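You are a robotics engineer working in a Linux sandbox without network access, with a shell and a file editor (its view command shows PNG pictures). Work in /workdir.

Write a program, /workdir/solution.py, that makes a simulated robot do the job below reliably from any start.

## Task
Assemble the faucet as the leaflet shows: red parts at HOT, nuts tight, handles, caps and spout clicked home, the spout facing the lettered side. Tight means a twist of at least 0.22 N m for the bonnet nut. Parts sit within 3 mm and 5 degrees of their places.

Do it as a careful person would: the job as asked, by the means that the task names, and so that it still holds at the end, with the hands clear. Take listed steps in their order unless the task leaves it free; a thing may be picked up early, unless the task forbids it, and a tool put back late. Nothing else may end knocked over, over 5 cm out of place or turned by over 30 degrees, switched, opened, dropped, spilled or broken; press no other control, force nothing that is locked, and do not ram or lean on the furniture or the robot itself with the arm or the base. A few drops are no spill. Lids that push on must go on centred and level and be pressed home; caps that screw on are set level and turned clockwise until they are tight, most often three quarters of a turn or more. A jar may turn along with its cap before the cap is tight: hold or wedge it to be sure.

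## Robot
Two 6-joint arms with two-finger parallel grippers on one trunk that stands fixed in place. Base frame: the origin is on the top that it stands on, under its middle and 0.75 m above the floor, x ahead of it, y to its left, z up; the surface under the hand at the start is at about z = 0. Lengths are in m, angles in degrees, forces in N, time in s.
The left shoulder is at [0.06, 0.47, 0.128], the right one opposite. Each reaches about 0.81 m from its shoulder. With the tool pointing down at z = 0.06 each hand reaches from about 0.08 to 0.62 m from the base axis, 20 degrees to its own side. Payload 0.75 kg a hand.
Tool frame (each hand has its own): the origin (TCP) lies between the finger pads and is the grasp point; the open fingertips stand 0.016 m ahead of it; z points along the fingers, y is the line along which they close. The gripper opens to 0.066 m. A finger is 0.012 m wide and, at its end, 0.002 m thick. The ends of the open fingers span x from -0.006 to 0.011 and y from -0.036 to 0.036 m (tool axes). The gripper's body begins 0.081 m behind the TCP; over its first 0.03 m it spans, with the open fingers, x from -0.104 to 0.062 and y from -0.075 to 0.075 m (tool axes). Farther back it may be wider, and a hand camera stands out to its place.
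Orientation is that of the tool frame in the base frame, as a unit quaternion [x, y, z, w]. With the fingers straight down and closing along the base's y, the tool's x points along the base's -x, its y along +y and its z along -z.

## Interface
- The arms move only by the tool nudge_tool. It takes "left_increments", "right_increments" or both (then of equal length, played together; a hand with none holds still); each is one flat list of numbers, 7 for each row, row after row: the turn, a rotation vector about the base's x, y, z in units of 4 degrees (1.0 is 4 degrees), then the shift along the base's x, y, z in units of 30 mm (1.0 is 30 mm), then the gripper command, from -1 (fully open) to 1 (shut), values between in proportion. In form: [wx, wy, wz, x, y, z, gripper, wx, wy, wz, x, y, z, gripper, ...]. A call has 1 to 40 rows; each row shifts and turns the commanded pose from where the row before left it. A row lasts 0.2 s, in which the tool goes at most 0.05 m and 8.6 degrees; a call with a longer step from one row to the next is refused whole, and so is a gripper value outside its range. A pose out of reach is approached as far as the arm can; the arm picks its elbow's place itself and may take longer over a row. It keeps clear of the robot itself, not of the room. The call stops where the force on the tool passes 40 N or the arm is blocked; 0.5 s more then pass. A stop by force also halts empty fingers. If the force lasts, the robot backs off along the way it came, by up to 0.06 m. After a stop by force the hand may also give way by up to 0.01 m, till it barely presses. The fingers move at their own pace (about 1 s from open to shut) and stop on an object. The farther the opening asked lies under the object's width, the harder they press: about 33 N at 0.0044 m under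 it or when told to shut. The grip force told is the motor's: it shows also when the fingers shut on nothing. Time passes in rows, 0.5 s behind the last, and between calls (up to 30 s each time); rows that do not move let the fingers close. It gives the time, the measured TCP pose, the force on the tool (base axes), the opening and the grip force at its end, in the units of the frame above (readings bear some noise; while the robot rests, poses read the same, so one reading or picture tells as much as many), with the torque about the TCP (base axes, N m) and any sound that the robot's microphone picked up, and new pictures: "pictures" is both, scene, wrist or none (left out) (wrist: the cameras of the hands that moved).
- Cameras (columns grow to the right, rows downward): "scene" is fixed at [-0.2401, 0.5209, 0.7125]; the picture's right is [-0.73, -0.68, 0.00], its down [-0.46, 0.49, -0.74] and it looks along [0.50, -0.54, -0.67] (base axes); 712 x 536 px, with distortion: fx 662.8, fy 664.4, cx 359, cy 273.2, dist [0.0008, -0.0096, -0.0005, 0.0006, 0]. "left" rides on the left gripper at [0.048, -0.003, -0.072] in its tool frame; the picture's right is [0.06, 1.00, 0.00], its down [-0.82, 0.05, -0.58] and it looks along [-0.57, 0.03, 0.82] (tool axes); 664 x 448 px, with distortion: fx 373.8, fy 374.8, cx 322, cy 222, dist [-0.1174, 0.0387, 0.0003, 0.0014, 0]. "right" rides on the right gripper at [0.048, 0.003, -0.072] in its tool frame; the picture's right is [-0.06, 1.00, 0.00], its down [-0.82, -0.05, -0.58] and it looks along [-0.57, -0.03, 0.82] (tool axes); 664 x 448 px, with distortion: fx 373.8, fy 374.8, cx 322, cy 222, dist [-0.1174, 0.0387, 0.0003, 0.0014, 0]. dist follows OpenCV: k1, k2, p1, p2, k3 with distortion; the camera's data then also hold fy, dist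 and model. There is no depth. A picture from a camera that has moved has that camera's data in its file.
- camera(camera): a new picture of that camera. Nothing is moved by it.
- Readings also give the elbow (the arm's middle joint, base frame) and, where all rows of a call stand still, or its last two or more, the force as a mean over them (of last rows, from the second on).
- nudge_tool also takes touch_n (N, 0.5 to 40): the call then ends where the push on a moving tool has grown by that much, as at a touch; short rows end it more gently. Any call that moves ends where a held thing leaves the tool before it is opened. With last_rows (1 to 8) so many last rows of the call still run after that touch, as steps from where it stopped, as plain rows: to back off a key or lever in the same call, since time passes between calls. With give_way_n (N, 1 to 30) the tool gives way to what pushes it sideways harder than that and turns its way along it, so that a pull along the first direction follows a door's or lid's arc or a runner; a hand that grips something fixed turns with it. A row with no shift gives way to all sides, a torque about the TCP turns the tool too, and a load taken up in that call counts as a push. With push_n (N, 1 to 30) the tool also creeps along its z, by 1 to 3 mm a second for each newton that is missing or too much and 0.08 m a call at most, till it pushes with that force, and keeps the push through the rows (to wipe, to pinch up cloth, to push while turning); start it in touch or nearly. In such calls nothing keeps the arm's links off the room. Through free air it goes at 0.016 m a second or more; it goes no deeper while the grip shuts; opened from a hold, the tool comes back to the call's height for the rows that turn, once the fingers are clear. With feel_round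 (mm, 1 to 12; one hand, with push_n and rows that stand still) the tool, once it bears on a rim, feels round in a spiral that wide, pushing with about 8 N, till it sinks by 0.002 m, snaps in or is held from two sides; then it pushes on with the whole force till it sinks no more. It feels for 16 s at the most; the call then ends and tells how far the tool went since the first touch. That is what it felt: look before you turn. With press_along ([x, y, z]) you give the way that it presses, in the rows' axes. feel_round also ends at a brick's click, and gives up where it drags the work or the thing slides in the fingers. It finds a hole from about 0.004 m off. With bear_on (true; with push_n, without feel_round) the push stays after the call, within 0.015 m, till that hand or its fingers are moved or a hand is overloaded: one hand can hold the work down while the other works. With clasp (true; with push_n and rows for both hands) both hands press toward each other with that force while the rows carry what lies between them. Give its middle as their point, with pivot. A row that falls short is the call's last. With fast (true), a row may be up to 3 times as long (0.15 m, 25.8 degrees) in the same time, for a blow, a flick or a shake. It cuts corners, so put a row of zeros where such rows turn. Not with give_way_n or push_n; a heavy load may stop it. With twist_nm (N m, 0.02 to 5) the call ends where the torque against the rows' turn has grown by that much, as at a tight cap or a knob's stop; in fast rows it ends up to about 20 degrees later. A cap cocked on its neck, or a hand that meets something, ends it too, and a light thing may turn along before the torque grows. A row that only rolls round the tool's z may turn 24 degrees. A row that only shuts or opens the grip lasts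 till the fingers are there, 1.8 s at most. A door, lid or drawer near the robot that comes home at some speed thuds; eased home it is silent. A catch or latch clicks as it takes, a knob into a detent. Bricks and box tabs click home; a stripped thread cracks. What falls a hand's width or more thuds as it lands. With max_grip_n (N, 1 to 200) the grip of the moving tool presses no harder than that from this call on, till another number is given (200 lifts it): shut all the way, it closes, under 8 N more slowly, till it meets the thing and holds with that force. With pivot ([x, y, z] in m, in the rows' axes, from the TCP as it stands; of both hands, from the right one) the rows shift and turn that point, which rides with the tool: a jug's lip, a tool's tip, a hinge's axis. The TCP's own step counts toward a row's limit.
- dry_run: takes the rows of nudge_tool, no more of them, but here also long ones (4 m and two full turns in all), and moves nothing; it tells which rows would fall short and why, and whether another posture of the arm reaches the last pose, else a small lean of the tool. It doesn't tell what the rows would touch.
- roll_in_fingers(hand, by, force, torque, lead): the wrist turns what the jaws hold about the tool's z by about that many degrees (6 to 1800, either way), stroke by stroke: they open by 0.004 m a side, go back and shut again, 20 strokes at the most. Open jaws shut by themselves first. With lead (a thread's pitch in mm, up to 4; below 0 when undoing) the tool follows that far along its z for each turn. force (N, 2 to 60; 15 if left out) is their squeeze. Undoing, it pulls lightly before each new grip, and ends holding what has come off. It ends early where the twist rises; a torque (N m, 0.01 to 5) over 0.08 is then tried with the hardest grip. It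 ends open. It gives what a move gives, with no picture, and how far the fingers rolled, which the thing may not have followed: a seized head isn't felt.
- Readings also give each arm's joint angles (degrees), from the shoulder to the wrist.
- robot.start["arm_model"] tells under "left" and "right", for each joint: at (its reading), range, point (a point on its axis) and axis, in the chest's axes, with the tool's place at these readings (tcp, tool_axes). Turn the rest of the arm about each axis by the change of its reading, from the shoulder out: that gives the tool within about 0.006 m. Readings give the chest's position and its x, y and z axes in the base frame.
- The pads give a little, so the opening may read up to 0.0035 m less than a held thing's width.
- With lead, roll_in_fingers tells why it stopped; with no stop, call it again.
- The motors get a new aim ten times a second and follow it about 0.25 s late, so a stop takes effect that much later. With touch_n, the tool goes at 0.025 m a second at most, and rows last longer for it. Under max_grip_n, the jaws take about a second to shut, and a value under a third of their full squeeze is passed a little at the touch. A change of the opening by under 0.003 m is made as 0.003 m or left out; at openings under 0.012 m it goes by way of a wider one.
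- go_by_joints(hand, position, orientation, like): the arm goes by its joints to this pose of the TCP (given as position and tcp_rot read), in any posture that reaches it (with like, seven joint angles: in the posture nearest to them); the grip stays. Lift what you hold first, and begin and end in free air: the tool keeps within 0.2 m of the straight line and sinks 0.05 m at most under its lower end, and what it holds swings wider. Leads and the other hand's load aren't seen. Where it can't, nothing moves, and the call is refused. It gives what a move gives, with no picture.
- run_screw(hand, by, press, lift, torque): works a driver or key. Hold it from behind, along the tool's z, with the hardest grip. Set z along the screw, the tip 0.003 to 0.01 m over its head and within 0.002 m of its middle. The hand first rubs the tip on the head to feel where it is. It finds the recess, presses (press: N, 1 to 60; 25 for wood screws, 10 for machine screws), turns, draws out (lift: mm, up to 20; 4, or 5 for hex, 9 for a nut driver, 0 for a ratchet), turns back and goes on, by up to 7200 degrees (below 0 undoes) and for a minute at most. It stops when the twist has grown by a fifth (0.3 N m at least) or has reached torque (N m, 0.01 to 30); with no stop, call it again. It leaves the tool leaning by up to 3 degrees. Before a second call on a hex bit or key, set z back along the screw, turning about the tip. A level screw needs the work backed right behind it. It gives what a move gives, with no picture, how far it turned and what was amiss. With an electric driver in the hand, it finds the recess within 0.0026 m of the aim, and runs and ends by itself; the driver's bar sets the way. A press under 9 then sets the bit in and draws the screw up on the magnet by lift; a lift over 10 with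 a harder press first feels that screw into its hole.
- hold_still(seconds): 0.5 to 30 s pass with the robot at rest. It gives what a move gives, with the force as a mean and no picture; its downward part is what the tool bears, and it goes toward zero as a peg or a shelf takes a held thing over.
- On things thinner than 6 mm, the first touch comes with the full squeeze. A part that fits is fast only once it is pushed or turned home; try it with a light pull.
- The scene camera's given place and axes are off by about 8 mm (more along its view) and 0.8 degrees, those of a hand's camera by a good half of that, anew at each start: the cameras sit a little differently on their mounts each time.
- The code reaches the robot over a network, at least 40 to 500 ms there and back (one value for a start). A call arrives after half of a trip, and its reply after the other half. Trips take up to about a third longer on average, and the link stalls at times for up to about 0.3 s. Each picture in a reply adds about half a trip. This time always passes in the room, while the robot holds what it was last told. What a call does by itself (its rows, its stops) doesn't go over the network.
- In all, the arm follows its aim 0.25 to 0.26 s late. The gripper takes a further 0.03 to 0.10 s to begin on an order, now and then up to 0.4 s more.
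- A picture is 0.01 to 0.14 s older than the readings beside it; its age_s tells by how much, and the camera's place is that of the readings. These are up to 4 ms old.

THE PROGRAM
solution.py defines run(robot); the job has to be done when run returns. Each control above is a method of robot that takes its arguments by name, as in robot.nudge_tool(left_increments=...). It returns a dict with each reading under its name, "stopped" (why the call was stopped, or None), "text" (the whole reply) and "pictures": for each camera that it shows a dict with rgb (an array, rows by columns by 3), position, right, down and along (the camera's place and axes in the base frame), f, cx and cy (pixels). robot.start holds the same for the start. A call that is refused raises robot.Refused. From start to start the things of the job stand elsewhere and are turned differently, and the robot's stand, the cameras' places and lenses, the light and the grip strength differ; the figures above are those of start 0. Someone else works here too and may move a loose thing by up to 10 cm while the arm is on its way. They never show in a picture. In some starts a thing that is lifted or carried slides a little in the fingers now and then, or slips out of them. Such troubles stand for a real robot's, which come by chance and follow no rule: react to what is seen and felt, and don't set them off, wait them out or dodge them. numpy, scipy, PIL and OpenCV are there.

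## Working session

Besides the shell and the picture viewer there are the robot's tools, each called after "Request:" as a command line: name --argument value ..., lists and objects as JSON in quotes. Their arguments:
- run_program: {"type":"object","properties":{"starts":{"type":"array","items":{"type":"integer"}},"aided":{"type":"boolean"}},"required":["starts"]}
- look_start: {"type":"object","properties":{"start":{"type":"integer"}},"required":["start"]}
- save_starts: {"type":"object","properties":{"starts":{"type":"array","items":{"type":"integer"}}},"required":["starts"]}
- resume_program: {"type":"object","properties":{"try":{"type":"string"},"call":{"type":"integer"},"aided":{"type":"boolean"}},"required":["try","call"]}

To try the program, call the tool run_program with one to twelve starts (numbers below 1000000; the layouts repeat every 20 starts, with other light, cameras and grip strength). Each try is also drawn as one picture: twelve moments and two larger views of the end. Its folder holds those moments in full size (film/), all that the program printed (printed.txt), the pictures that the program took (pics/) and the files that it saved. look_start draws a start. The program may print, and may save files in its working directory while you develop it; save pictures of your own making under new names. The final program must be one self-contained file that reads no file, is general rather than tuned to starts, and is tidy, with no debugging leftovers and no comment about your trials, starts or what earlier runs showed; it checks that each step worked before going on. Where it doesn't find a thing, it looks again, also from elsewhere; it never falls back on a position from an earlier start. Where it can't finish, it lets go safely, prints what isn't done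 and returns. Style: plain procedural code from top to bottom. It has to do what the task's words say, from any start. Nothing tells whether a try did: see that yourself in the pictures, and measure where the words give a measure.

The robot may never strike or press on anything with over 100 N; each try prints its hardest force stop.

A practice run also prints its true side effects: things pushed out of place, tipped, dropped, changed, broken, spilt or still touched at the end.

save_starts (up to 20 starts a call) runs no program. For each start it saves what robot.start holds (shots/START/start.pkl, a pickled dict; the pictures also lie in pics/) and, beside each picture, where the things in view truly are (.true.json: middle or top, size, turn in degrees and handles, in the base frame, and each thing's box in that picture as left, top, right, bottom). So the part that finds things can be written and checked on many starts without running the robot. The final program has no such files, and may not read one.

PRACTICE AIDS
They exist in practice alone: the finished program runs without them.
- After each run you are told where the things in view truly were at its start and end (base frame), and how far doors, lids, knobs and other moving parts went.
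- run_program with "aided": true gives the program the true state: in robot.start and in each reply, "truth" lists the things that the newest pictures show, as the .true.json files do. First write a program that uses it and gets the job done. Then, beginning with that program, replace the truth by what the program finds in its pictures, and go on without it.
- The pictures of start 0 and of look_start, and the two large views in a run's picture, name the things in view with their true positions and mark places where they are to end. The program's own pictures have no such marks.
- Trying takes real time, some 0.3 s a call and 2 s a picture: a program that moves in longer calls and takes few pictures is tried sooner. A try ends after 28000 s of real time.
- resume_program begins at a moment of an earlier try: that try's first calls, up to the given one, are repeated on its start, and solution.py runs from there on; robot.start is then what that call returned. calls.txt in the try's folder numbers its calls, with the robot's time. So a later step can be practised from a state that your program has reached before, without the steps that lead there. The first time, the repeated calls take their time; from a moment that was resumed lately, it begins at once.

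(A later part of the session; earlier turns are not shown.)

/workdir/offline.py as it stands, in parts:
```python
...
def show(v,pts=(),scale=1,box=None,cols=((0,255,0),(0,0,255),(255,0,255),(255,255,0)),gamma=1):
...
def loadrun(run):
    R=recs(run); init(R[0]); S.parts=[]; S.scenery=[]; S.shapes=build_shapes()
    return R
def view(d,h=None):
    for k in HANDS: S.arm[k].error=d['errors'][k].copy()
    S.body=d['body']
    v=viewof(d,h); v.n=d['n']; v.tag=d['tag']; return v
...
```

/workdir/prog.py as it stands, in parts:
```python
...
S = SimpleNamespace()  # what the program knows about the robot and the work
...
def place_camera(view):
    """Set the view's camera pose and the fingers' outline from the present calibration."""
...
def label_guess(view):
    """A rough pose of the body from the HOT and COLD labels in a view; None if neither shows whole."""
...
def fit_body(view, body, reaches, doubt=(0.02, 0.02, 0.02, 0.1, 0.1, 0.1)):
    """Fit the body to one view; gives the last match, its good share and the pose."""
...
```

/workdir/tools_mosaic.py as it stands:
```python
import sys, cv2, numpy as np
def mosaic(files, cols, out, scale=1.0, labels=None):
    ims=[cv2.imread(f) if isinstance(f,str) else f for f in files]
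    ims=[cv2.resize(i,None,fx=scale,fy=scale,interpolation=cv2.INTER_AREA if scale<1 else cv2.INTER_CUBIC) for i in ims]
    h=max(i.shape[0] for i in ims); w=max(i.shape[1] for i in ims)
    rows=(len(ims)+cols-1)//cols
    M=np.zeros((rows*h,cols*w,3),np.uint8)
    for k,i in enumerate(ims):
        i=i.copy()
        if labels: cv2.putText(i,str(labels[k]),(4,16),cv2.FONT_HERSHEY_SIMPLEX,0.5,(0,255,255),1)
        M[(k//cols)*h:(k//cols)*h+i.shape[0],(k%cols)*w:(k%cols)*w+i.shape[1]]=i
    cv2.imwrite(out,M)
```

```bash
cd /workdir && cat src/40_body.py && cat src/90_main.py && ls runs/039_start135 && ls runs/039_start135/rec | head -30
```

```text
# ---------------------------------------------------------------- the faucet body and the calibration

BLOCK = np.array([55.0, 140.0, 41.8]) * MM  # half width, half length, height
PLATE = 56.5 * MM
BOSS = {"hot": np.array([0, 101.7, 75.7]) * MM, "middle": np.array([0, 0, 80.0]) * MM,
        "cold": np.array([0, -101.7, 75.7]) * MM}  # the middle of each mouth, in the body's frame
LABEL = np.array([[-51.0, 71.6], [-31.8, 71.6], [-31.8, 131.8], [-51.0, 131.8]]) * MM
ARM_DOUBT = np.r_[np.radians([1.5, 0.8, 0.8, 4.0, 2.0, 2.0]), [4 * MM] * 3, np.radians([0.45] * 3)]


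def turned_to(eye, edge, side):
    """The points of an edge whose outer side is turned to the eye (1) or away from it (-1)."""
    return edge[side * (unit(eye - edge[:, :3]) * edge[:, 6:9]).sum(1) > 0.03]


def landmarks(eye):
    """Edges of the labels, the open bosses and the parts fixed on the others, and the eye, in the body's frame."""
    edges = []
    for side, colour in ((1, (0, -0.8, 0.6)), (-1, (0, 0, 1))):
        corners = np.c_[LABEL * [1, side], [BLOCK[2]] * 4]
        for a, b in zip(corners, np.roll(corners, -1, 0)):
            count = int(np.linalg.norm(b - a) / (3.5 * MM))
            edges.append(line_edge(a, b, count, unit(a + b - 2 * corners.mean(0)), colour))
    for name, mouth in BOSS.items():
        outer, bore, lip, depth = np.array((13.93, 9.3, 10.43, 1.4) if name == "middle" else (14.35, 10.39, 11.35, 1.2)) * MM
        stack = sorted((part for part in S.parts if part.boss == name and part.kind != "sleeve"), key=lambda part: SEAT[part.kind])
        if not stack:
            edges += [turned_to(eye, ring_edge(mouth, outer, 32, (0, 0, -1)), -1),
                      turned_to(eye, ring_edge(mouth - depth * UP, bore, 32, (0.7, 0, 0.7)), -1),
                      turned_to(eye, ring_edge(mouth, lip, 32, (0.7, 0, 0.7)), 1)]
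        covers = [SEAT[part.kind] + STACKS[part.kind][-1][2] for part in stack if part.kind in ("nut", "bell")]
        for part in [part for part in stack if part.kind in ("valve", "handle", "cap", "spout")][-1:]:
            if part.done and part.kind != "spout":
                T = inverse(S.body) @ seat_pose(part.kind, name)
                own = carried(T, part_edges(part.kind, part.colour, apply(inverse(T), eye)))
                edges.append(own[(own[:, 2] > max([76.5, *covers]) * MM) & (np.linalg.norm(own[:, :2] - mouth[:2], axis=1) < 0.011)])
    return np.concatenate(edges)


def body_edges(eye):
    """Edges of the body that show from this point, both in the body's frame."""
    edges = []
    for side in (1, -1):
        x, y, z = (BLOCK - 0.5 * MM) * [side, side, 1]
        edges += [line_edge((x, -0.13, z), (x, 0.13, z), 40, (side, 0, 0), (0.8, -0.6, 0)),
                  line_edge((-0.048, y, z), (0.048, y, z), 16, (0, side, 0), (0.8, -0.6, 0)),
                  line_edge((side * 0.0275, -0.075, PLATE), (side * 0.0275, 0.075, PLATE), 30, (side, 0, 0), (0, 0.7, 0.7))]
    return np.r_[landmarks(eye), turned_to(eye, np.concatenate(edges), -1)]


def match_body(view, body, reach):
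    """Body edges found in the view, with their points in the body's frame."""
    edges = body_edges(apply(inverse(body), view.camera[:3, 3]))
    match = match_edges(view, carried(body, edges), reach)
    match.points = apply(inverse(body), match.points)
    return match


def match_fingers(view, reach):
    """Finger edges found in the view, with their points in the tool's frame."""
    edges = []
    for side in (1, -1):
        tip, corner, inner, outer_tip, outer = (FINGER + [0, view.width / 2, 0]) * [1, side, 1]
        edges += [line_edge(tip + 0.15 * (corner - tip), corner + 0.15 * (tip - corner), 8, (0, -side, 0), (1, 0, 0)),
                  line_edge(tip + 0.05 * (inner - tip), inner, 24, (0, -side, 0), (1, 0, 0)),
                  line_edge(outer_tip + 0.05 * (outer - outer_tip), outer, 24, (0.8, 0.6 * side, 0.3), (1, 0, 0))]
    match = match_edges(view, carried(view.tool, np.concatenate(edges)), reach, masked=False)
    match.points = apply(inverse(view.tool), match.points)
    return match


def label_guess(view):
    """A rough pose of the body from the HOT and COLD labels in a view; None if neither shows whole."""
    a, b = view.lab[..., 1], view.lab[..., 2]
    found = []
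    for side, mask in ((1, (a > 26) & (a > 1.15 * b)), (-1, b < -14)):
        mask = cv2.morphologyEx(mask.astype(np.uint8), cv2.MORPH_CLOSE, np.ones((3, 3), np.uint8))
        for contour in cv2.findContours(mask, cv2.RETR_EXTERNAL, cv2.CHAIN_APPROX_NONE)[0]:
            if cv2.contourArea(contour) < 200:
                continue
            outline = (on_level(view, contour[:, 0], BLOCK[2])[:, :2] / MM).astype(np.float32)
            centre, (short, long), yaw = cv2.minAreaRect(outline)
            if short > long:
                short, long, yaw = long, short, yaw + 90
            filled = cv2.contourArea(cv2.convexHull(outline)) / (short * long + 1e-9)
            if 52 < long < 72 and 15 < short < 25 and filled > 0.88:
                found.append((side, np.array(centre) * MM, wrapped(yaw, 180)))
    if not found:
        return None
    R = spin(UP, np.median([yaw for _, _, yaw in found]))
    origins = [centre - R[:2, :2] @ (LABEL.mean(0) * [1, side]) for side, centre, _ in found]
    return pose([*np.median(origins, 0), 0.0], R)


def fit_body(view, body, reaches, doubt=(0.02, 0.02, 0.02, 0.1, 0.1, 0.1)):
    """Fit the body to one view; gives the last match, its good share and the pose."""
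    start, doubt = body, np.array(doubt)
    for reach in reaches:
        match = match_body(view, body, reach)
        for _ in range(4):
            points = apply(body, match.points)
            r, g, w = misfit(view, match, points, max(0.6, reach / 5))
            J = np.c_[g, np.cross(points - body[:3, 3], g)]
            step = np.linalg.solve(J.T * w @ J + np.diag(doubt ** -2), J.T * w @ r + difference(start, body) / doubt ** 2)
            body = nudged(body, -step)
    return match, (np.abs(r) < 1.0).sum() / max(match.tried, 1), body


def adjust():
    """Solve for joint offsets, camera mounts and the body's place from all edges matched so far."""
    for scale in (30, 10, 4, 2, 1, 0.7, 0.7):
        H, g = np.zeros((27, 27)), np.zeros(27)
        for k, hand in enumerate(HANDS):
            own = slice(12 * k, 12 * k + 12)
            H[own, own] += np.diag(ARM_DOUBT ** -2)
            g[own] += S.arm[hand].error / ARM_DOUBT ** 2
        H[24:, 24:] += np.eye(3)
        for view in S.calibration:
            first = 12 * HANDS.index(view.hand)
            tool, joints, axes = forward(view.hand, view.q + S.arm[view.hand].error[:6])
            view.camera = tool @ camera_mount(view.hand)
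            for match, frame in ((view.body, S.body), (view.fingers, tool)):
                if match is None:
                    continue
                points = apply(frame, match.points)
                r, d, w = misfit(view, match, points, scale)
                J = np.zeros((len(r), 27))
                lever = np.cross(points - view.camera[:3, 3], d)
                J[:, first + 6:first + 12] = -np.c_[d @ view.camera[:3, :3], lever @ view.camera[:3, :3]]
                if frame is S.body:
                    J[:, first:first + 6] = -(np.cross(axes[:, None], points[None] - joints[:, None]) * d).sum(2).T
                    J[:, 24:] = np.c_[d[:, :2], np.cross(points - frame[:3, 3], d)[:, 2]]
                H += 0.2 * J.T * w @ J
                g += 0.2 * J.T * w @ r
        step = -np.linalg.solve(H, g)
        for k, hand in enumerate(HANDS):
            S.arm[hand].error += step[12 * k:12 * k + 12]
        S.body = nudged(S.body, np.r_[step[24:26], 0, 0, 0, step[26]])


def calibrate_fingers(view):
    """Place the hand's camera on its mount from the outline of the empty fingers."""
    view.body = None
    S.calibration.append(view)
    for reach in (45, 30, 15, 8, 4):
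        view.fingers = match_fingers(view, reach)
        adjust()
        place_camera(view)


def calibrate_body(view):
    """Add a view of the body to the calibration if its edges can be matched."""
    guesses = [guess for guess in (label_guess(view), S.body if S.body_seen else None) if guess is not None]
    fits = [fit_body(view, guess, (14, 10, 7, 5, 3, 3)) + (guess,) for guess in guesses]
    if not fits:
        return False
    match, share, _, guess = max(fits, key=lambda fit: fit[1])
    if share < 0.6 or len(match.points) < 70:
        return False
    if not S.body_seen:
        S.body, S.body_seen = guess, True
    view.body, view.fingers = match, match_fingers(view, 4)
    S.calibration.append(view)
    adjust()
    return True


def refine_calibration():
    """Match all calibration views anew from the joint solution and solve again."""
    for reach in (5, 3):
        for view in S.calibration:
            place_camera(view)
            view.fingers = match_fingers(view, reach)
            if view.body is not None:
                view.body = match_body(view, S.body, reach)
        adjust()


# ---------------------------------------------------------------- the job

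STEPS = [("valve", "red", "hot"), ("valve", "blue", "cold"), ("nut", None, "hot"), ("nut", None, "cold"),
         ("sleeve", None, "middle"), ("bell", None, "hot"), ("bell", None, "cold"), ("handle", None, "hot"),
         ("handle", None, "cold"), ("cap", "red", "hot"), ("cap", "blue", "cold"), ("spout", None, "middle")]
NEAR = ((-0.11, 0.28, 0), (0.03, 0.28, 0), (0.16, 0.26, 0), (0.03, 0.13, -90), (0.03, 0.27, -90), (0.02, 0.41, -90))
WIDE = ((-0.12, 0.05, 0), (0.1, 0.05, 0), (-0.12, 0.12, -90), (0.14, 0.12, -90), (0.17, 0.3, -60), (0.1, 0.46, 0), (0.1, 0.44, 60))


def survey(targets):
    """Pictures of the table from above; each target is x, y and yaw in the body's frame, mirrored for the right hand."""
    views = []
    for hand in HANDS:
        park(other_hand(hand))
        S.arm[hand].opening = OPEN
        views += [look_at(hand, apply(S.body, [x, y * SIDE[hand], 0]), yaw * SIDE[hand], 0.36) for x, y, yaw in targets]
    return [view for view in views if view is not None]


def first_look():
    """Calibrate, and find the boards, the leaflet and the parts."""
    calibrate()
    S.scenery = [solid(S.body @ pose([0, 0, 0.11]), [0.5, 0.6, 0.11]), solid(S.body @ pose([0.4, 0, 0.14]), [0.18, 0.4, 0.14])]
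    views = survey(NEAR)
    for view in views:
        calibrate_body(place_camera(view))
    refine_calibration()
    views = [place_camera(view) for view in views]
    find_scenery(views)
    find_parts(views)
    say(calib_str()); say("missing", missing())  #dev
    search_far()


def look_round(point):
    """Pictures of a place from three sides."""
    hand = "left" if point[1] > 0 else "right"
    park(other_hand(hand))
    S.arm[hand].opening = OPEN
    bearing = heading(point - S.arm[hand].points[1])
    return [view for view in (look_at(hand, point, bearing + turn, 0.3) for turn in (-55, 0, 55)) if view is not None]


def examine(point, near, radius):
    """Look at a place for missing parts that lie within this radius of any of the near points."""
    views = look_round(point)
    places = [place for place in odd_places(views) if np.linalg.norm(near - place[1], axis=1).min() < radius]
    fits = fits_at(places, (True, False)) + spout_fits(views)
    for part in fits:
        part.strayed = True
    say("examine", (point * 1e3).round(), [(name_of(f), round(f.score, 2), round(f.share, 2), (middle(f) * 1e3).round(), round(angle(f.pose[:3, 2], UP)), pose_truth(f)) for f in fits[:3]])  #dev
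    for view in views: shot("examine", view, [outline(view, f.kind, f.colour, f.pose) for f in fits[:1]])  #dev
    adopt(fits, 0.5)


def examine_boss(kind, colour, boss):
    """Look whether a falling part has caught on its boss."""
    home = seat_pose(kind, boss)
    views = look_round(home[:3, 3] + 0.02 * UP)
    if views and any(see_body(view) for view in views):
        rolls = [spin(UP, yaw) for yaw in range(0, 360, 10)] if kind == "spout" else attitudes(kind, True)
        poses = [seat_pose(kind, boss) @ pose(height * MM * UP, R) for height in range(0, int(WAY_IN[kind][0]) + 5, 4) for R in rolls]
        ranked = scan(views, lambda eye: part_edges(kind, colour, eye), poses, square_grid(0.009, 0.003), 2)
        part = best_fit(kind, colour, leading(ranked, 5), views, (8, 6, 4, 3, 3, 2))
        say("on boss", name_of(part), round(part.share, 2), dpose(home, part.pose), pose_truth(part))  #dev
        for view in views: shot("boss", view, [outline(view, kind, colour, part.pose)])  #dev
        S.parts += [part] * bool(part.share > SURE[kind])


def search_near(kind, colour, boss):
    """Look for lost parts where the table has changed, round the place where one was last seen, and on the boss."""
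    changes, done, last = changed_places(), [], S.last_seen * [1, 1, 0]
    say("changes", (np.array(changes) * 1e3).round().tolist())  #dev
    for point in changes:
        if len(done) < 5 and missing() and all(np.linalg.norm(point - other) > 0.07 for other in done):
            examine(point, np.array(changes), 0.045)
            done.append(point)
    if missing():
        examine(last, last[None], 0.13)
    if (kind, colour) in missing() and np.linalg.norm((seat_pose(kind, boss)[:3, 3] - last)[:2]) < 0.07:
        examine_boss(kind, colour, boss)
    S.last_seen = None


def search_far():
    """Look over the whole table for the missing parts, and closely at whatever may be one."""
    for targets in (NEAR, WIDE):
        if missing():
            views = survey(targets)
            for guess in sorted(fits_at(odd_places(views), (True, False)) + spout_fits(views), key=likelihood)[:-6:-1]:
                if guess.score > 0.35 and (guess.kind, guess.colour) in missing():
                    examine(middle(guess), middle(guess)[None], 0.035)
    say("after search missing", missing())  #dev


def locate(kind, colour, boss):
    """The loose parts of this kind; what has gone astray is looked for first."""
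    if S.last_seen is not None:
        search_near(kind, colour, boss)
    for _ in range(3):
        if not loose(kind, colour):
            search_far()
        if loose(kind, colour):
            return loose(kind, colour)
        S.phantoms = []
    raise Hopeless("no %s is to be seen" % kind)


def loose(kind, colour):
    return [part for part in S.parts if (part.kind, part.colour, part.boss) == (kind, colour, None)]


def next_move(parts, boss):
    """The best move for one of these parts; if all are hemmed in, one that takes a neighbour out of the way."""
    neighbours = [other for other in S.parts if other.boss is None and other.kind != "spout"
                  and 0 < min(np.linalg.norm(middle(other) - middle(part)) for part in parts) < 0.085]
    neighbours.sort(key=lambda other: min(np.linalg.norm(middle(other) - middle(part)) for part in parts))
    for group, goal in [(parts, boss)] + [([other], None) for other in neighbours]:
        moves = [move for move in (plan(part, goal) for part in group) if move is not None]
        if moves:
            return min(moves, key=lambda move: move.cost)
    for part in parts:
        forget(part, doubted=True)
    raise Trouble("no hand can take the %s as it lies" % name_of(parts[0]))


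def fetch(kind, colour, boss):
    """Get a part into a hand that can mount it, putting it down and taking it anew as often as that needs.

    Gives the hand and the place to seat it in; a spout may be seated askew, to be turned afterwards."""
    leeway = 1.0
    for _ in range(12):
        move = next_move(locate(kind, colour, boss), boss)
        part = move.part
        say("PLAN", name_of(part), boss, move.hand, round(move.cost, 1), "tilt", round(angle((part.pose @ move.grasp)[:3, 2], -UP)), "at", (part.pose[:3, 3] * 1e3).round(), "to", None if move.stop is None else (move.stop[:3, 3] * 1e3).round())  #dev
        if not approach(part, move, leeway):
            leeway = min(leeway + 0.7, 3.0)
            continue
        leeway = 1.0
        take(part, move)
        if move.stop is None:
            return move.hand, shifted(seat_pose(kind, boss), 0.005 * (kind == "nut") * UP)
        if kind == "spout" and move.stop[2, 2] > 0.9:
            return move.hand, move.stop
        put_down(move.hand, move.stop)
    raise Trouble("the %s cannot be brought to hand" % kind)


def note_table():
    """Keep a picture of the table, so that what moves later can be told."""
    S.before = scene_view()


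def mount(kind, colour, boss):
    """Do one step of the leaflet, or what is left of it, and check it.

    A spout cannot be turned once it has clicked, so one that is held askew or at a slant is seated lightly first."""
    part = next((part for part in S.parts if (part.kind, part.boss) == (kind, boss)), None)
    if part is None:
        hand, place = fetch(kind, colour, boss)
        part = S.arm[hand].held
        square = angle(place[:3, 0], seat_pose(kind, boss)[:3, 0]) < 1 and angle(S.arm[hand].grip[:3, 2], -UP) < 28
        seat(hand, place, CLICKS.get(kind, 6) if square or kind != "spout" else 6)
        part.boss = boss
    if kind == "nut":
        tighten(part)
    height, lean, turn = measure(part)
    if kind in ("handle", "cap") and not part.clicked and height < 0.007 and abs(turn) < 4:
        press(part)
        height, lean, turn = measure(part)
    for _ in range(6 * (kind == "spout")):
        if height < 0.012 and not part.clicked:
            swivel(part)
            height, lean, turn = measure(part)
    if kind == "spout" and part.clicked and abs(turn) > 5:
        raise Hopeless("the spout has clicked home %.0f degrees askew" % abs(turn))
    say("RESULT", name_of(part), boss, part.clicked, round(height * 1e3, 1), round(lean, 1), round(turn, 1))  #dev
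    if not part.clicked and (height > 0.0025 or lean > 4.5 or kind in CLICKS):
        for _ in range(2 * (kind == "nut")):
            roll(part, max(height / MM, 3), -1)
        part.boss = None
        raise Trouble("the %s does not sit right" % name_of(part))
    part.done = True


def recover():
    """After trouble: bring the hands into free air, and set down what they still hold."""
    S.spoilt, S.attempt = S.spoilt + S.attempt, []
    for hand, arm in S.arm.items():
        part = arm.held
        if clearance(hand, arm.q, obstacles(hand)) < 0.01:
            relax(hand)
            draw_back(hand)
        if part is None:
            arm.opening = OPEN
            continue
        part.pose = tool_pose(hand) @ arm.grip
        if part.kind == "spout":
            stands = (seat_pose("spout", "middle"), shifted(S.holder, 0.009 * UP))
            seat(hand, best_turn(hand, [T @ pose([0, 0, 0], spin(UP, yaw)) for T in stands for yaw in range(0, 360, 15)]), 6)
        else:
            places = [pose(point) for point in spots(part, 6) + roomy_spots(part, 6)]
            set_down(hand, best_turn(hand, places + lying(part), tippings(part.kind)), 0.03)
            forget(part)


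def release():
    """Lower what a hand still holds until it touches, and let go."""
    for hand, arm in S.arm.items():
        while arm.held is not None:
            T = tool_pose(hand)
            if glide(hand, shifted(T, -0.03 * UP), 0.004, contact=True, touch_n=4)["stopped"] or T[2, 3] < 0.03:
                let_go(hand)


def attempt(action, *arguments):
    """Try an action; gives the trouble that it ran into, if any, be it a refusal or a fit with nothing to go on."""
    try:
        action(*arguments)
    except (Trouble, S.robot.Refused, ValueError, IndexError, cv2.error) as trouble:
        say("TROUBLE", trouble, where())  #dev
        return trouble
    return None


def insist(action, *arguments):
    """Try an action until it works, recovering in between; gives the last trouble if it never does."""
    S.spoilt = []
    trouble = attempt(action, *arguments)
    for _ in range(10):
        if trouble is not None and not isinstance(trouble, Hopeless):
            trouble = attempt(recover) or attempt(action, *arguments)
    return trouble


def clear_away():
    """Leave both hands empty, open and well away from the work."""
    for hand in HANDS:
        S.arm[hand].opening = OPEN if S.arm[hand].held is None else 0.0
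        park(hand)


def undone():
    """The steps of the leaflet that are still to be done."""
    done = [(part.kind, part.colour, part.boss) for part in S.parts if part.done]
    return [step for step in STEPS if step not in done]


def run(robot):
    begin(robot)
    trouble = insist(first_look)
    checkpoint("found")  #dev
    work(trouble)  #dev
def work(trouble=None):  #dev
    for _ in range(2 * len(STEPS)):
        if undone() and trouble is None:
            trouble = insist(note_table) or insist(mount, *undone()[0])
            checkpoint("step%d" % (len(STEPS) - len(undone())) + "x" * (trouble is not None))  #dev
    if undone():
        if insist(recover) is not None:
            attempt(release)
        print("Stopped, because %s." % (trouble or "parts keep coming loose"))
        print("Not done: %s." % ", ".join("%s (%s)" % (kind, boss) for kind, _, boss in undone()))
    insist(clear_away)
    say("END", len(undone()))  #dev
calls.txt
ck_found.pkl
ck_step1.pkl
ck_step10.pkl
ck_step11.pkl
ck_step12.pkl
ck_step2.pkl
ck_step3.pkl
ck_step4.pkl
ck_step5.pkl
ck_step6.pkl
ck_step7.pkl
ck_step8.pkl
ck_step9.pkl
ck_tr11.pkl
ck_tr21.pkl
dev.txt
film
film.png
log.pkl
pics
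printed.txt
rec
shots
solution.py
0000.pkl
0003.pkl
0005.pkl
0007.pkl
0009.pkl
0011.pkl
0013.pkl
0015.pkl
0017.pkl
0019.pkl
0021.pkl
0023.pkl
0025.pkl
0027.pkl
0029.pkl
0031.pkl
0033.pkl
0035.pkl
0037.pkl
0039.pkl
0041.pkl
0043.pkl
0045.pkl
0047.pkl
0049.pkl
0052.pkl
0054.pkl
0056.pkl
0058.pkl
0060.pkl
```

```bash
cd /workdir && cat src/75_mount.py && cat m.sh && cat offline.py
```

```text
# ---------------------------------------------------------------- mounting parts on the body

WAY_IN = {"valve": (20, 20, 13), "nut": (40, 6.6, 3), "bell": (53.5, 4.5, 2.4), "sleeve": (23.5, 23.5, 17), "handle": (14, 14, 8),
          "cap": (3.5, 3.5, 2.8), "spout": (20, 20, 12)}  # mm over its place: clear of all, at the narrow entry, surely inside
OVERSHOOT = {"valve": 0.7, "nut": 0.4, "bell": 1.0, "sleeve": 1.3, "handle": -0.2, "cap": 0.6, "spout": 0.0}  # mm a held part lies beyond its outline's fit
PECKS = ([(0, 0), (-1.5, 0), (1.5, 0), (0, 1.5), (0, -1.5)], [(0, 0), (3, 0), (-3, 0), (0, 0), (1.5, 1.5), (-1.5, -1.5)],
         [(1.5, -1.5), (-1.5, 1.5), (0, 3), (0, -3), (0, 0)])  # mm ahead and aside at which the entry is felt for
CLICKS = {"handle": 27, "cap": 24, "spout": 30}  # the hardest push, in N, on the parts that click home
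TIP = np.array([2.3, 0.0, 16.3]) * MM  # the end of the shut fingers


def hide_held(view):
    """A copy of the view in which what the hand holds counts as covered."""
    arm = S.arm[view.hand]
    view = SimpleNamespace(**vars(view))
    if arm.held is not None:
        eye = apply(inverse(view.tool @ arm.grip), view.camera[:3, 3])
        pixels = project(view, apply(view.tool @ arm.grip, part_edges(arm.held.kind, arm.held.colour, eye)[:, :3]))
        hull = [cv2.convexHull(np.clip(pixels, -2000, 2000).astype(np.int32))]
        view.covered = cv2.polylines(cv2.fillPoly(view.covered.copy(), hull, 255), hull, True, 255, 9)
    return view


def see_body(view):
    """Correct the body's place, which a push or a person may have changed; whether the view shows it."""
    view = hide_held(view)
    guesses = [S.body] + [guess for guess in [label_guess(view)] if guess is not None]
    fits = [fit_body(view, guess, reaches, (0.01, 0.01, 1e-4, 1e-3, 1e-3, 0.05))
            for guess in guesses for reaches in ((4, 3, 3), (20, 14, 9, 5, 3, 3))]
    match, share, body = max(fits, key=lambda fit: fit[1] * fit[0].tried)
    marks = match_edges(view, carried(body, landmarks(apply(inverse(body), view.camera[:3, 3]))), 3)
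    met = (np.abs(misfit(view, marks, marks.points, 1.0)[0]) < 1.5).sum()
    say("body", round(share, 2), match.tried, "marks", met, marks.tried, dpose(S.body, body))  #dev
    if share < 0.35 or met < max(15, 0.45 * marks.tried):
        shot("nobody", view, [body_outline(view)])  #dev
        return False
    for part in S.parts:
        if part.boss is not None:
            part.pose = body @ inverse(S.body) @ part.pose
    S.body = body
    return True


def find_body(hand):
    """Look for the body from higher up."""
    for x, y in ((0, 0.05), (0, -0.03), (0.07, 0.12), (-0.07, 0.12)):
        view = look_at(hand, apply(S.body, [x, y * SIDE[hand], 0.04]), 0, 0.3)
        if view is not None and see_body(view):
            return
    raise Trouble("the faucet body is not to be seen")


def peephole(hand, T, target):
    """T moved level, if there is room, so that the camera sees the target past the held part."""
    ray, way = T[:3, :3] @ spin([0, -1, 0], 8.5)[:, 2], target - (T @ camera_mount(hand))[:3, 3]
    aside = shifted(T, way - ray * way[2] / ray[2])
    near = np.linalg.norm(aside[:3, 3] - T[:3, 3]) < 0.07
    return aside if near and free_posture(hand, aside, obstacles(hand), 0.003) is not None else T


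def hover(hand, place):
    """Hold the part centred over a place, given in the body's frame; gives the tool pose that seats it there."""
    arm = S.arm[hand]
    clear = WAY_IN[arm.held.kind][0] * MM * UP
    for _ in range(4):
        aimed = best_turn(hand, [S.body @ place]) @ inverse(arm.grip)
        place = inverse(S.body) @ aimed @ arm.grip
        travel(hand, peephole(hand, shifted(aimed, clear + 0.018 * UP), (S.body @ place)[:3, 3] + clear))
        view = look(hand)
        see_held(hand, view)
        if not see_body(view):
            find_body(hand)
            travel(hand, shifted(S.body @ place @ inverse(arm.grip), clear + 0.018 * UP))
        shot("hover", view, [body_outline(view), held_outline(view, hand)])  #dev
        T = S.body @ place @ inverse(arm.grip)
        if np.linalg.norm(difference(aimed, T) / [0.008, 0.008, 0.008, 0.1, 0.1, 0.1]) < 1:
            glide(hand, shifted(T, clear + 0.018 * UP), 0.01)
            settle(hand, shifted(T, clear + 0.008 * UP), 1 * MM, 3 * MM, arm.grip[:3, 3])
            return T
    raise Trouble("the %s cannot be brought over its place" % name_of(arm.held))


def run_up(hand, T, point, entry):
    """The pose from which the shoulder alone swings this point of the tool through its entry, and the tool square at T."""
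    arm = S.arm[hand]
    _, joints, axes = forward(hand, arm.q + arm.error[:6])
    lever = np.cross(axes[1], apply(T, point) - joints[1])[2]
    at, over = (pose(joints[1], spin(axes[1], np.degrees(rise / lever))) @ pose(-joints[1]) @ T for rise in (entry, entry + 0.005))
    return shifted(over, (apply(T, point) - apply(at, point)) * [1, 1, 0])


def sink(hand, T, point, inside, hardest):
    """Lower this point of the tool to where T puts it by strides of the shoulder, pressing only below the height `inside`.

    Gives the height left, infinite if the point slid off sideways, and whether it clicked."""
    arm, lead = S.arm[hand], press_lead(hand)
    sag, drag = leads(hand, arm.q)
    rest, push, touched = arm.q + sag, 0.0, None
    miss = apply(tool_pose(hand), point) - apply(T, point)
    for stride in range(1, 40):
        command = rest + push * lead
        command[1] = rest[1] + drag[1] + 3 * stride * lead[1]
        reply = send(hand, [command])
        before, miss = miss, apply(tool_pose(hand), point) - apply(T, point)
        held_up = felt(hand) > 4 and before[2] - miss[2] < 0.0012
        say("   sink", round(push), (miss * 1e3).round(1), err(hand, T)[3:], ft(hand))  #dev
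        if reply.get("heard") == "snap":
            return miss[2], True
        if miss[2] < inside and felt(hand) > 4:
            push, touched = felt(hand) + 3 * held_up, miss if touched is None else touched
        if touched is not None and np.hypot(*(miss - touched)[:2]) > 0.0035:
            return np.inf, False
        if reply["stopped"] or miss[2] < -0.004 or (held_up and felt(hand) > (hardest if miss[2] < inside else 4.5)):
            break
    return miss[2], False


def seat(hand, place, hardest):
    """Feel the held part onto a place on the body, press it with up to this force and let go."""
    arm = S.arm[hand]
    part, place, highest = arm.held, inverse(S.body) @ place, 0.0
    clear, entry, inside = np.array(WAY_IN[part.kind]) * MM
    for pecks in PECKS:
        T, foot = hover(hand, place), arm.grip[:3, 3]
        for ahead, aside in pecks:
            aim = shifted(T, spin(UP, tool_yaw(T)) @ [ahead - OVERSHOOT[part.kind], aside, 0] * MM)
            height = (apply(tool_pose(hand), foot) - apply(T, foot))[2]
            low = np.clip(highest - entry + inside - 0.001, inside, inside + 0.002)
            if height > entry + 0.016:
                settle(hand, shifted(aim, height * UP), 0.7 * MM, 3 * MM, foot)
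                if not creep(hand, run_up(hand, aim, foot, entry), foot):
                    say("CREEP MET", (ahead, aside), err(hand, T), ft(hand))  #dev
                    glide(hand, shifted(tool_pose(hand), 0.006 * UP))
                    continue
            settle(hand, run_up(hand, aim, foot, entry), 0.5 * MM, 1.5 * MM, foot)
            height, part.clicked = sink(hand, aim, foot, low + 0.001 * (part.kind in CLICKS), hardest)
            if part.clicked or height < low:
                let_go(hand)
                return
            say("STUCK", (ahead, aside), round(height * 1e3, 1))  #dev
            relax(hand)
            if height == np.inf:
                break
            highest = max(highest, height)
            glide(hand, shifted(tool_pose(hand), 0.004 * UP))
        glide(hand, shifted(T, (clear + 0.012) * UP), 0.008)
    raise Trouble("the %s does not go onto its place" % name_of(part))


def side_views(target, distance):
    """Pictures of a place on the body from two sides, by the hand that is there if it can."""
    near = min(HANDS, key=lambda hand: np.linalg.norm(tool_pose(hand)[:3, 3] - target))
    stands = [(hand, heading(target - S.arm[hand].points[1])) for hand in (near, other_hand(near))]
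    for hand, yaw in [(near, tool_yaw(tool_pose(near)))] + stands:
        park(other_hand(hand))
        views = [view for view in (look_at(hand, target, yaw + turn, distance, 10) for turn in (-35, 35)) if view is not None]
        if any(see_body(view) for view in views[::-1]):
            return views
    find_body(hand)
    raise Trouble("the faucet cannot be seen from near by")


def measure(part):
    """Look at a mounted part from two sides; gives its height over its seat, its lean and its turn."""
    home = seat_pose(part.kind, part.boss)
    target = apply(home, (STACKS[part.kind][-1][2] - 5 if part.kind != "spout" else 110) * MM * UP)
    views = side_views(target, 0.25 if part.kind == "spout" else 0.17)
    home, fits, yaws = seat_pose(part.kind, part.boss), [], [heading(part.pose[:3, 0])]
    if part.kind == "spout":
        poses = [pose(home[:3, 3], spin(UP, yaw)) for yaw in range(0, 360, 3)]
        ranked = scan(views, lambda eye: part_edges("spout", None, eye), poses, np.outer([0, 2, 5, 10], MM * UP), 4)
        yaws += [heading(T[:3, 0]) for _, T in ranked[:2]]
    for T in [pose(home[:3, 3] + height * MM * UP, spin(UP, yaw)) for yaw in yaws for height in (0, 3, 6, 10, 15, 20)]:
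        fits.append(new_part(part.kind, T, part.colour))
        fits[-1].share = fit_part(fits[-1], views, (8, 5, 3, 3), [1.5 * MM, 1.5 * MM, 4 * MM, 0.04, 0.04, 0.15])
    found = max(fits, key=lambda fit: fit.evidence)
    say("measure", name_of(part), round(found.share, 2), dpose(home, alike(part.kind, found.pose, home)), [round(f.evidence) for f in fits], seat_truth(part))  #dev
    for view in views: shot("measure", view, [outline(view, part.kind, part.colour, found.pose)])  #dev
    if found.share < 0.55 * SURE[part.kind] and not part.clicked:
        forget(part)
        raise Trouble("the %s is not on its place" % name_of(part))
    part.pose = alike(part.kind, found.pose, home)
    return part.pose[2, 3] - home[2, 3], angle(part.pose[:3, 2], UP), wrapped(heading(part.pose[:3, 0]) - heading(home[:3, 0]))


def come_over(part, height, point, pitches, opening):
    """Bring a hand just over a mounted part; gives it and the pose that puts this point of the tool on the axis at this height."""
    for _ in range(3):
        home = seat_pose(part.kind, part.boss)
        tools = np.array([home @ pose(height * MM * UP, facing(yaw, pitch)) @ pose(-point)
                          for yaw in range(0, 360, 15) for pitch in pitches])
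        costs = np.array([grasp_costs(hand, part, home, tools) + postures(hand, tools)[0][:, 5] ** 2 for hand in HANDS])
        if not np.isfinite(costs.min()):
            break
        k, turn = np.unravel_index(costs.argmin(), costs.shape)
        hand, grasp = HANDS[k], inverse(S.body) @ tools[turn]
        S.attempt = [(hand, tools[turn])]
        park(other_hand(hand))
        S.arm[hand].opening = opening
        travel(hand, shifted(tools[turn], 0.03 * UP))
        if see_body(look(hand)):
            return hand, S.body @ grasp
        find_body(hand)
    raise Trouble("no hand gets over the %s" % name_of(part))


def roll(part, height, sense):
    """Roll the nut up to a turn and a half; gives how far, and whether it ended at the torque that counts as tight."""
    hand, T = come_over(part, height + 11, PINCH * [0, 0, 1], [0], 0.056)
    rolled = 0.0
    for _ in range(3):
        glide(hand, backed(T, 0.002), 0.008)
        settle(hand, T, 0.7 * MM, 1.5 * MM)
        reply = S.robot.roll_in_fingers(hand=hand, by=180 * sense, force=20, torque=0.3 if sense > 0 else 0.5, lead=1.5 * sense)
        take_readings(reply)
        S.arm[hand].lead = leads(hand, S.arm[hand].q)[0]
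        say("rolled", reply["fingers rolled"], reply["strokes"], err(hand, T), ft(hand))  #dev
        rolled += abs(reply["fingers rolled"])
        set_fingers(hand, 0.056)
        if reply["stopped"]:
            break
    glide(hand, backed(T, 0.03))
    return rolled, "rose to the torque" in (reply["stopped"] or "")


def tighten(part):
    """Roll the nut down until the twist has twice in a row risen to the torque asked for."""
    rolled, stops = 0.0, 0
    for _ in range(9):
        turned_by, tight = roll(part, max(4.0 - rolled / 240, 0), 1)
        rolled, stops = rolled + turned_by, (stops + 1 if turned_by < 45 else 1) * tight
        if stops == 2:
            return
    raise Trouble("the nut does not come tight")


def press(part):
    """Push a handle or a cap home with the shut fingertips."""
    hand, T = come_over(part, STACKS[part.kind][-1][2], TIP, range(-20, 21, 5), 0.0)
    glide(hand, shifted(T, 0.014 * UP))
    settle(hand, run_up(hand, T, TIP, 0.005), 0.7 * MM, 2 * MM, TIP)
    part.clicked = sink(hand, T, TIP, 0.008, 30)[1]
    relax(hand)
    glide(hand, shifted(T, 0.04 * UP))
    set_fingers(hand, OPEN)


def swivel(part):
    """Turn the spout in its boss towards the lettered side, as far as one grasp allows; press it home if it needs but little."""
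    tools, measured = grasps("spout")[:, 0], part.pose
    turn = wrapped(heading(S.body[:3, 0]) + 180 - heading(measured[:3, 0]))
    yaws = np.linspace(0, turn, int(abs(turn) / 15) + 2)
    stages = [measured @ pose([0, 0, 0], spin(UP, yaw)) for yaw in yaws]
    costs = np.maximum.accumulate([[grasp_costs(hand, part, T, T @ tools) for hand in HANDS] for T in stages])
    costs = (costs + (np.abs(turn - yaws) / 5 + REGRASP * (yaws != turn))[:, None, None])[1:]
    if not np.isfinite(costs.min()):
        raise Trouble("no hand can turn the spout")
    stage, k, row = np.unravel_index(costs.argmin(), costs.shape)
    hand, move = HANDS[k], SimpleNamespace(hand=HANDS[k], grasp=tools[row])
    say("SWIVEL", move.hand, round(costs.min(), 1), round(turn), round(yaws[stage + 1]), apply(move.grasp, PINCH).round(3), round(angle(move.grasp[:3, 2], -UP)))  #dev
    approach(part, move, 1.0)
    part.pose = untwisted(part.pose, measured)
    close_on(part, move)
    try:
        grip, home = inverse(tool_pose(hand)) @ part.pose, seat_pose("spout", part.boss)
        start = pose([*home[:2, 3], part.pose[2, 3]], spin(UP, heading(measured[:3, 0])))
        for yaw in np.linspace(0, yaws[stage + 1], int(abs(yaws[stage + 1]) / 12) + 2)[1:]:
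            goal = start @ pose([0, 0, 0], spin(UP, yaw)) @ inverse(grip)
            glide(hand, goal, turn=3.0)
            say("   turned", round(yaw), err(hand, goal), ft(hand))  #dev
        if abs(turn) < 5:
            part.clicked = sink(hand, shifted(goal, -0.003 * UP), grip[:3, 3], 0.012, CLICKS["spout"])[1]
        part.pose = tool_pose(hand) @ grip
    finally:
        relax(hand, [0.0])
        set_fingers(hand, opening_for("spout"))
    draw_back(hand)


#!/bin/bash
# ./m.sh cols scale run:file ...
python3 - "$@" <<'PY'
import sys,glob
sys.path.insert(0,'/workdir')
from tools_mosaic import mosaic
fs=[];lb=[]
for a in sys.argv[3:]:
    r,p=a.split(':'); g=sorted(glob.glob(f'/workdir/runs/{r}/{p}' if '/' in p or p.endswith('png') else f'/workdir/runs/{r}/shots/{p}*')); fs+=g; lb+=[r[4:]+' '+x.split('/')[-1][:16] for x in g]
mosaic(fs,int(sys.argv[1]),'/workdir/tmp/a.png',float(sys.argv[2]),lb)
PY
import pickle,glob,numpy as np,cv2,time
import prog as P
from prog import *
from tools_mosaic import mosaic
np.set_printoptions(precision=2,suppress=True,linewidth=170)
def recs(run): return [dict(pickle.load(open(f,'rb')),file=f) for f in sorted(glob.glob(f'/workdir/runs/{run}/rec/*.pkl'))]
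def init(start):
    S.arm={h:load_arm(start,h) for h in HANDS}; take_readings(start); S.calibration=[]; S.body=np.eye(4); S.body_seen=False; S.parts=[]
def viewof(d,h=None):
    h=h or [k for k in d['pictures'] if k!='scene'][0]
    take_readings(d); v=make_view(h,d['pictures'][h]); v.rgb=d['pictures'][h]['rgb']; return v
def show(v,pts=(),scale=1,box=None,cols=((0,255,0),(0,0,255),(255,0,255),(255,255,0)),gamma=1):
    rgb=v.rgb if hasattr(v,'rgb') else (cv2.cvtColor(v.lab,cv2.COLOR_Lab2RGB)*255).astype(np.uint8)
    im=(255*(rgb[...,::-1]/255.)**gamma).astype(np.uint8); x0=y0=0
    if box is not None:
        x0,y0=int(box[0]-box[2]),int(box[1]-box[2]); im=cv2.warpAffine(im,np.float32([[1,0,-x0],[0,1,-y0]]),(2*int(box[2]),2*int(box[2])))
    im=cv2.resize(im,None,fx=scale,fy=scale,interpolation=cv2.INTER_CUBIC)
    for k,Q in enumerate(pts):
        for u,w in Q:
            if abs(u)<3000 and abs(w)<3000: cv2.circle(im,(int(round((u-x0+.5)*scale-.5)),int(round((w-y0+.5)*scale-.5))),1,cols[k%len(cols)],-1)
    return im[::-1,::-1].copy()
def calib_str():
    return ' | '.join(f"{h[0]} {np.degrees(a.error[:6]).round(1)} {(a.error[6:9]*1e3).round(1)} {np.degrees(a.error[9:]).round(1)}" for h,a in S.arm.items())+f" body {(S.body[:2,3]*1e3).round(1)} {heading(S.body[:3,0]):.2f}"
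from devrun import truth_parts, things, readlog, KIND
def loadrun(run):
    R=recs(run); init(R[0]); S.parts=[]; S.scenery=[]; S.shapes=build_shapes()
    return R
def view(d,h=None):
    for k in HANDS: S.arm[k].error=d['errors'][k].copy()
    S.body=d['body']
    v=viewof(d,h); v.n=d['n']; v.tag=d['tag']; return v
def crop(v,c,size,out=260,pts=(),gamma=.8):
    px=project(v,c); dist=np.linalg.norm(c-v.camera[:3,3]); r=max(8,int(size/dist*374/2))
    return cv2.resize(show(v,pts,out/(2*r),(px[0],px[1],r),gamma=gamma),(out,out))
def outline_px(v,p):
    e=part_edges(p.kind,p.colour,apply(inverse(p.pose),v.camera[:3,3])); return project(v,apply(p.pose,e[:,:3]))
def side(v,p,x=(-32,32),z=(-6,60),k=7,gamma=.8):
    """rectified side view on the plane through the axis, mm grid"""
    ax=p.pose[:3,2]; u=unit(np.cross(ax,v.camera[:3,3]-p.pose[:3,3]))
    X,Z=np.meshgrid(np.arange(x[0],x[1],1/k),np.arange(z[1],z[0],-1/k))
    px=project(v,p.pose[:3,3]+(X[...,None]*u+Z[...,None]*ax)*MM); g=px.astype(np.float32)
    im=cv2.remap(v.rgb[...,::-1].copy(),g[...,0],g[...,1],cv2.INTER_CUBIC); im=(255*(im/255.)**gamma).astype(np.uint8)
    for a in range(-200,201,5):
        for b in range(-200,301,5): cv2.circle(im,(int((a-x[0])*k),int((z[1]-b)*k)),2 if a%10==0 and b%10==0 else 1,(0,255,0) if a and b else (0,0,255),-1)
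    return im
from devrun import gauge
def load(run):
    R=loadrun(run); D=[d for d in R if d['tag']=='survey']; V=[view(d) for d in D]
    T={}
    for d in R:
        for t in d.get('truth') or []:
            if 'centre' in t: T[(t['name'],tuple(np.round(t['centre'],2)))]=t
    return V,list(T.values())
def recal(run,extra=True):
    R=loadrun(run); seen=set(); V=[]
    for d in R[1:]:
        h=[k for k in d['pictures'] if k!='scene'][0]; v=viewof(d,h); v.n=d['n']
        if d['tag']=='survey': V.append(v); continue
        if h not in seen: calibrate_fingers(v); seen.add(h)
        else: calibrate_body(v)
    refine_calibration()
    if extra:
        ok=[calibrate_body(place_camera(v)) for v in V]; refine_calibration()
    for v in V: place_camera(v)
    T={}
    for d in R:
        for t in d.get('truth') or []:
            if 'centre' in t: T[(t['name'],tuple(np.round(t['centre'],2)))]=t
    return V,list(T.values())
```

```bash
cd /workdir && cat > tmp/t.py <<'E'
import sys; sys.path.insert(0,'/workdir')
from offline import *
R=loadrun('039_start135')
ims=[]
for d in R[1:18]:
    h=[k for k in d['pictures'] if k!='scene'][0]
    v=view(d,h); place_camera(v)
    g=label_guess(v)
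    s=''
    if g is not None:
        m,sh,b=fit_body(v,g,(14,10,7,5,3,3)); s=f'{sh:.2f} {len(m.points)}'
    print(d['n'],d['tag'],h,None if g is None else (g[:2,3]*1e3).round(),s, np.degrees(S.arm[h].error[:6]).round(1), (S.arm[h].error[6:9]*1e3).round(1))
    im=cv2.resize(show(v),None,fx=.5,fy=.5); cv2.putText(im,f"{d['n']} {h}",(5,15),0,.5,(0,255,255),1); ims.append(im)
ims=ims[:16]
cv2.imwrite('tmp/a.png',np.vstack([np.hstack(ims[i:i+4]) for i in range(0,16,4)]))
E
python3 - < tmp/t.py
```

```text
3  left None  [0. 0. 0. 0. 0. 0.] [0. 0. 0.]
5  left None  [0. 0. 0. 0. 0. 0.] [4.6 3.7 3.6]
7  left None  [0. 0. 0. 0. 0. 0.] [4.6 3.7 3.6]
9  left None  [0. 0. 0. 0. 0. 0.] [4.6 3.7 3.6]
11  left None  [0. 0. 0. 0. 0. 0.] [4.6 3.7 3.6]
13  left None  [0. 0. 0. 0. 0. 0.] [4.6 3.7 3.6]
15  left None  [0. 0. 0. 0. 0. 0.] [4.5 3.6 3.7]
17  left None  [0. 0. 0. 0. 0. 0.] [4.5 3.6 3.7]
19  left None  [0. 0. 0. 0. 0. 0.] [4.5 3.6 3.7]
21  left None  [0. 0. 0. 0. 0. 0.] [4.5 3.6 3.7]
23  left None  [0. 0. 0. 0. 0. 0.] [4.5 3.6 3.7]
25  left [ 257. -102.] 0.87 168 [0. 0. 0. 0. 0. 0.] [4.5 3.6 3.6]
27  left [ 279. -115.] 0.89 338 [-0.   0.1 -0.1 -2.7 -2.5  0.1] [4.5 3.6 3.6]
29  left None  [ 0.   0.6 -0.6 -2.8 -2.8 -0.3] [4.5 3.7 3.6]
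31  left [ 278. -118.] 0.91 149 [ 0.   0.5 -0.4 -2.6 -3.  -0.2] [4.5 3.7 3.7]
33  left [ 281. -116.] 0.86 159 [ 0.   0.3 -0.  -2.8 -3.1 -0.3] [4.7 3.7 3.7]
35  left [ 279. -115.] 0.86 205 [-0.   0.3 -0.1 -2.6 -2.9  0.2] [4.6 3.8 3.7]
```

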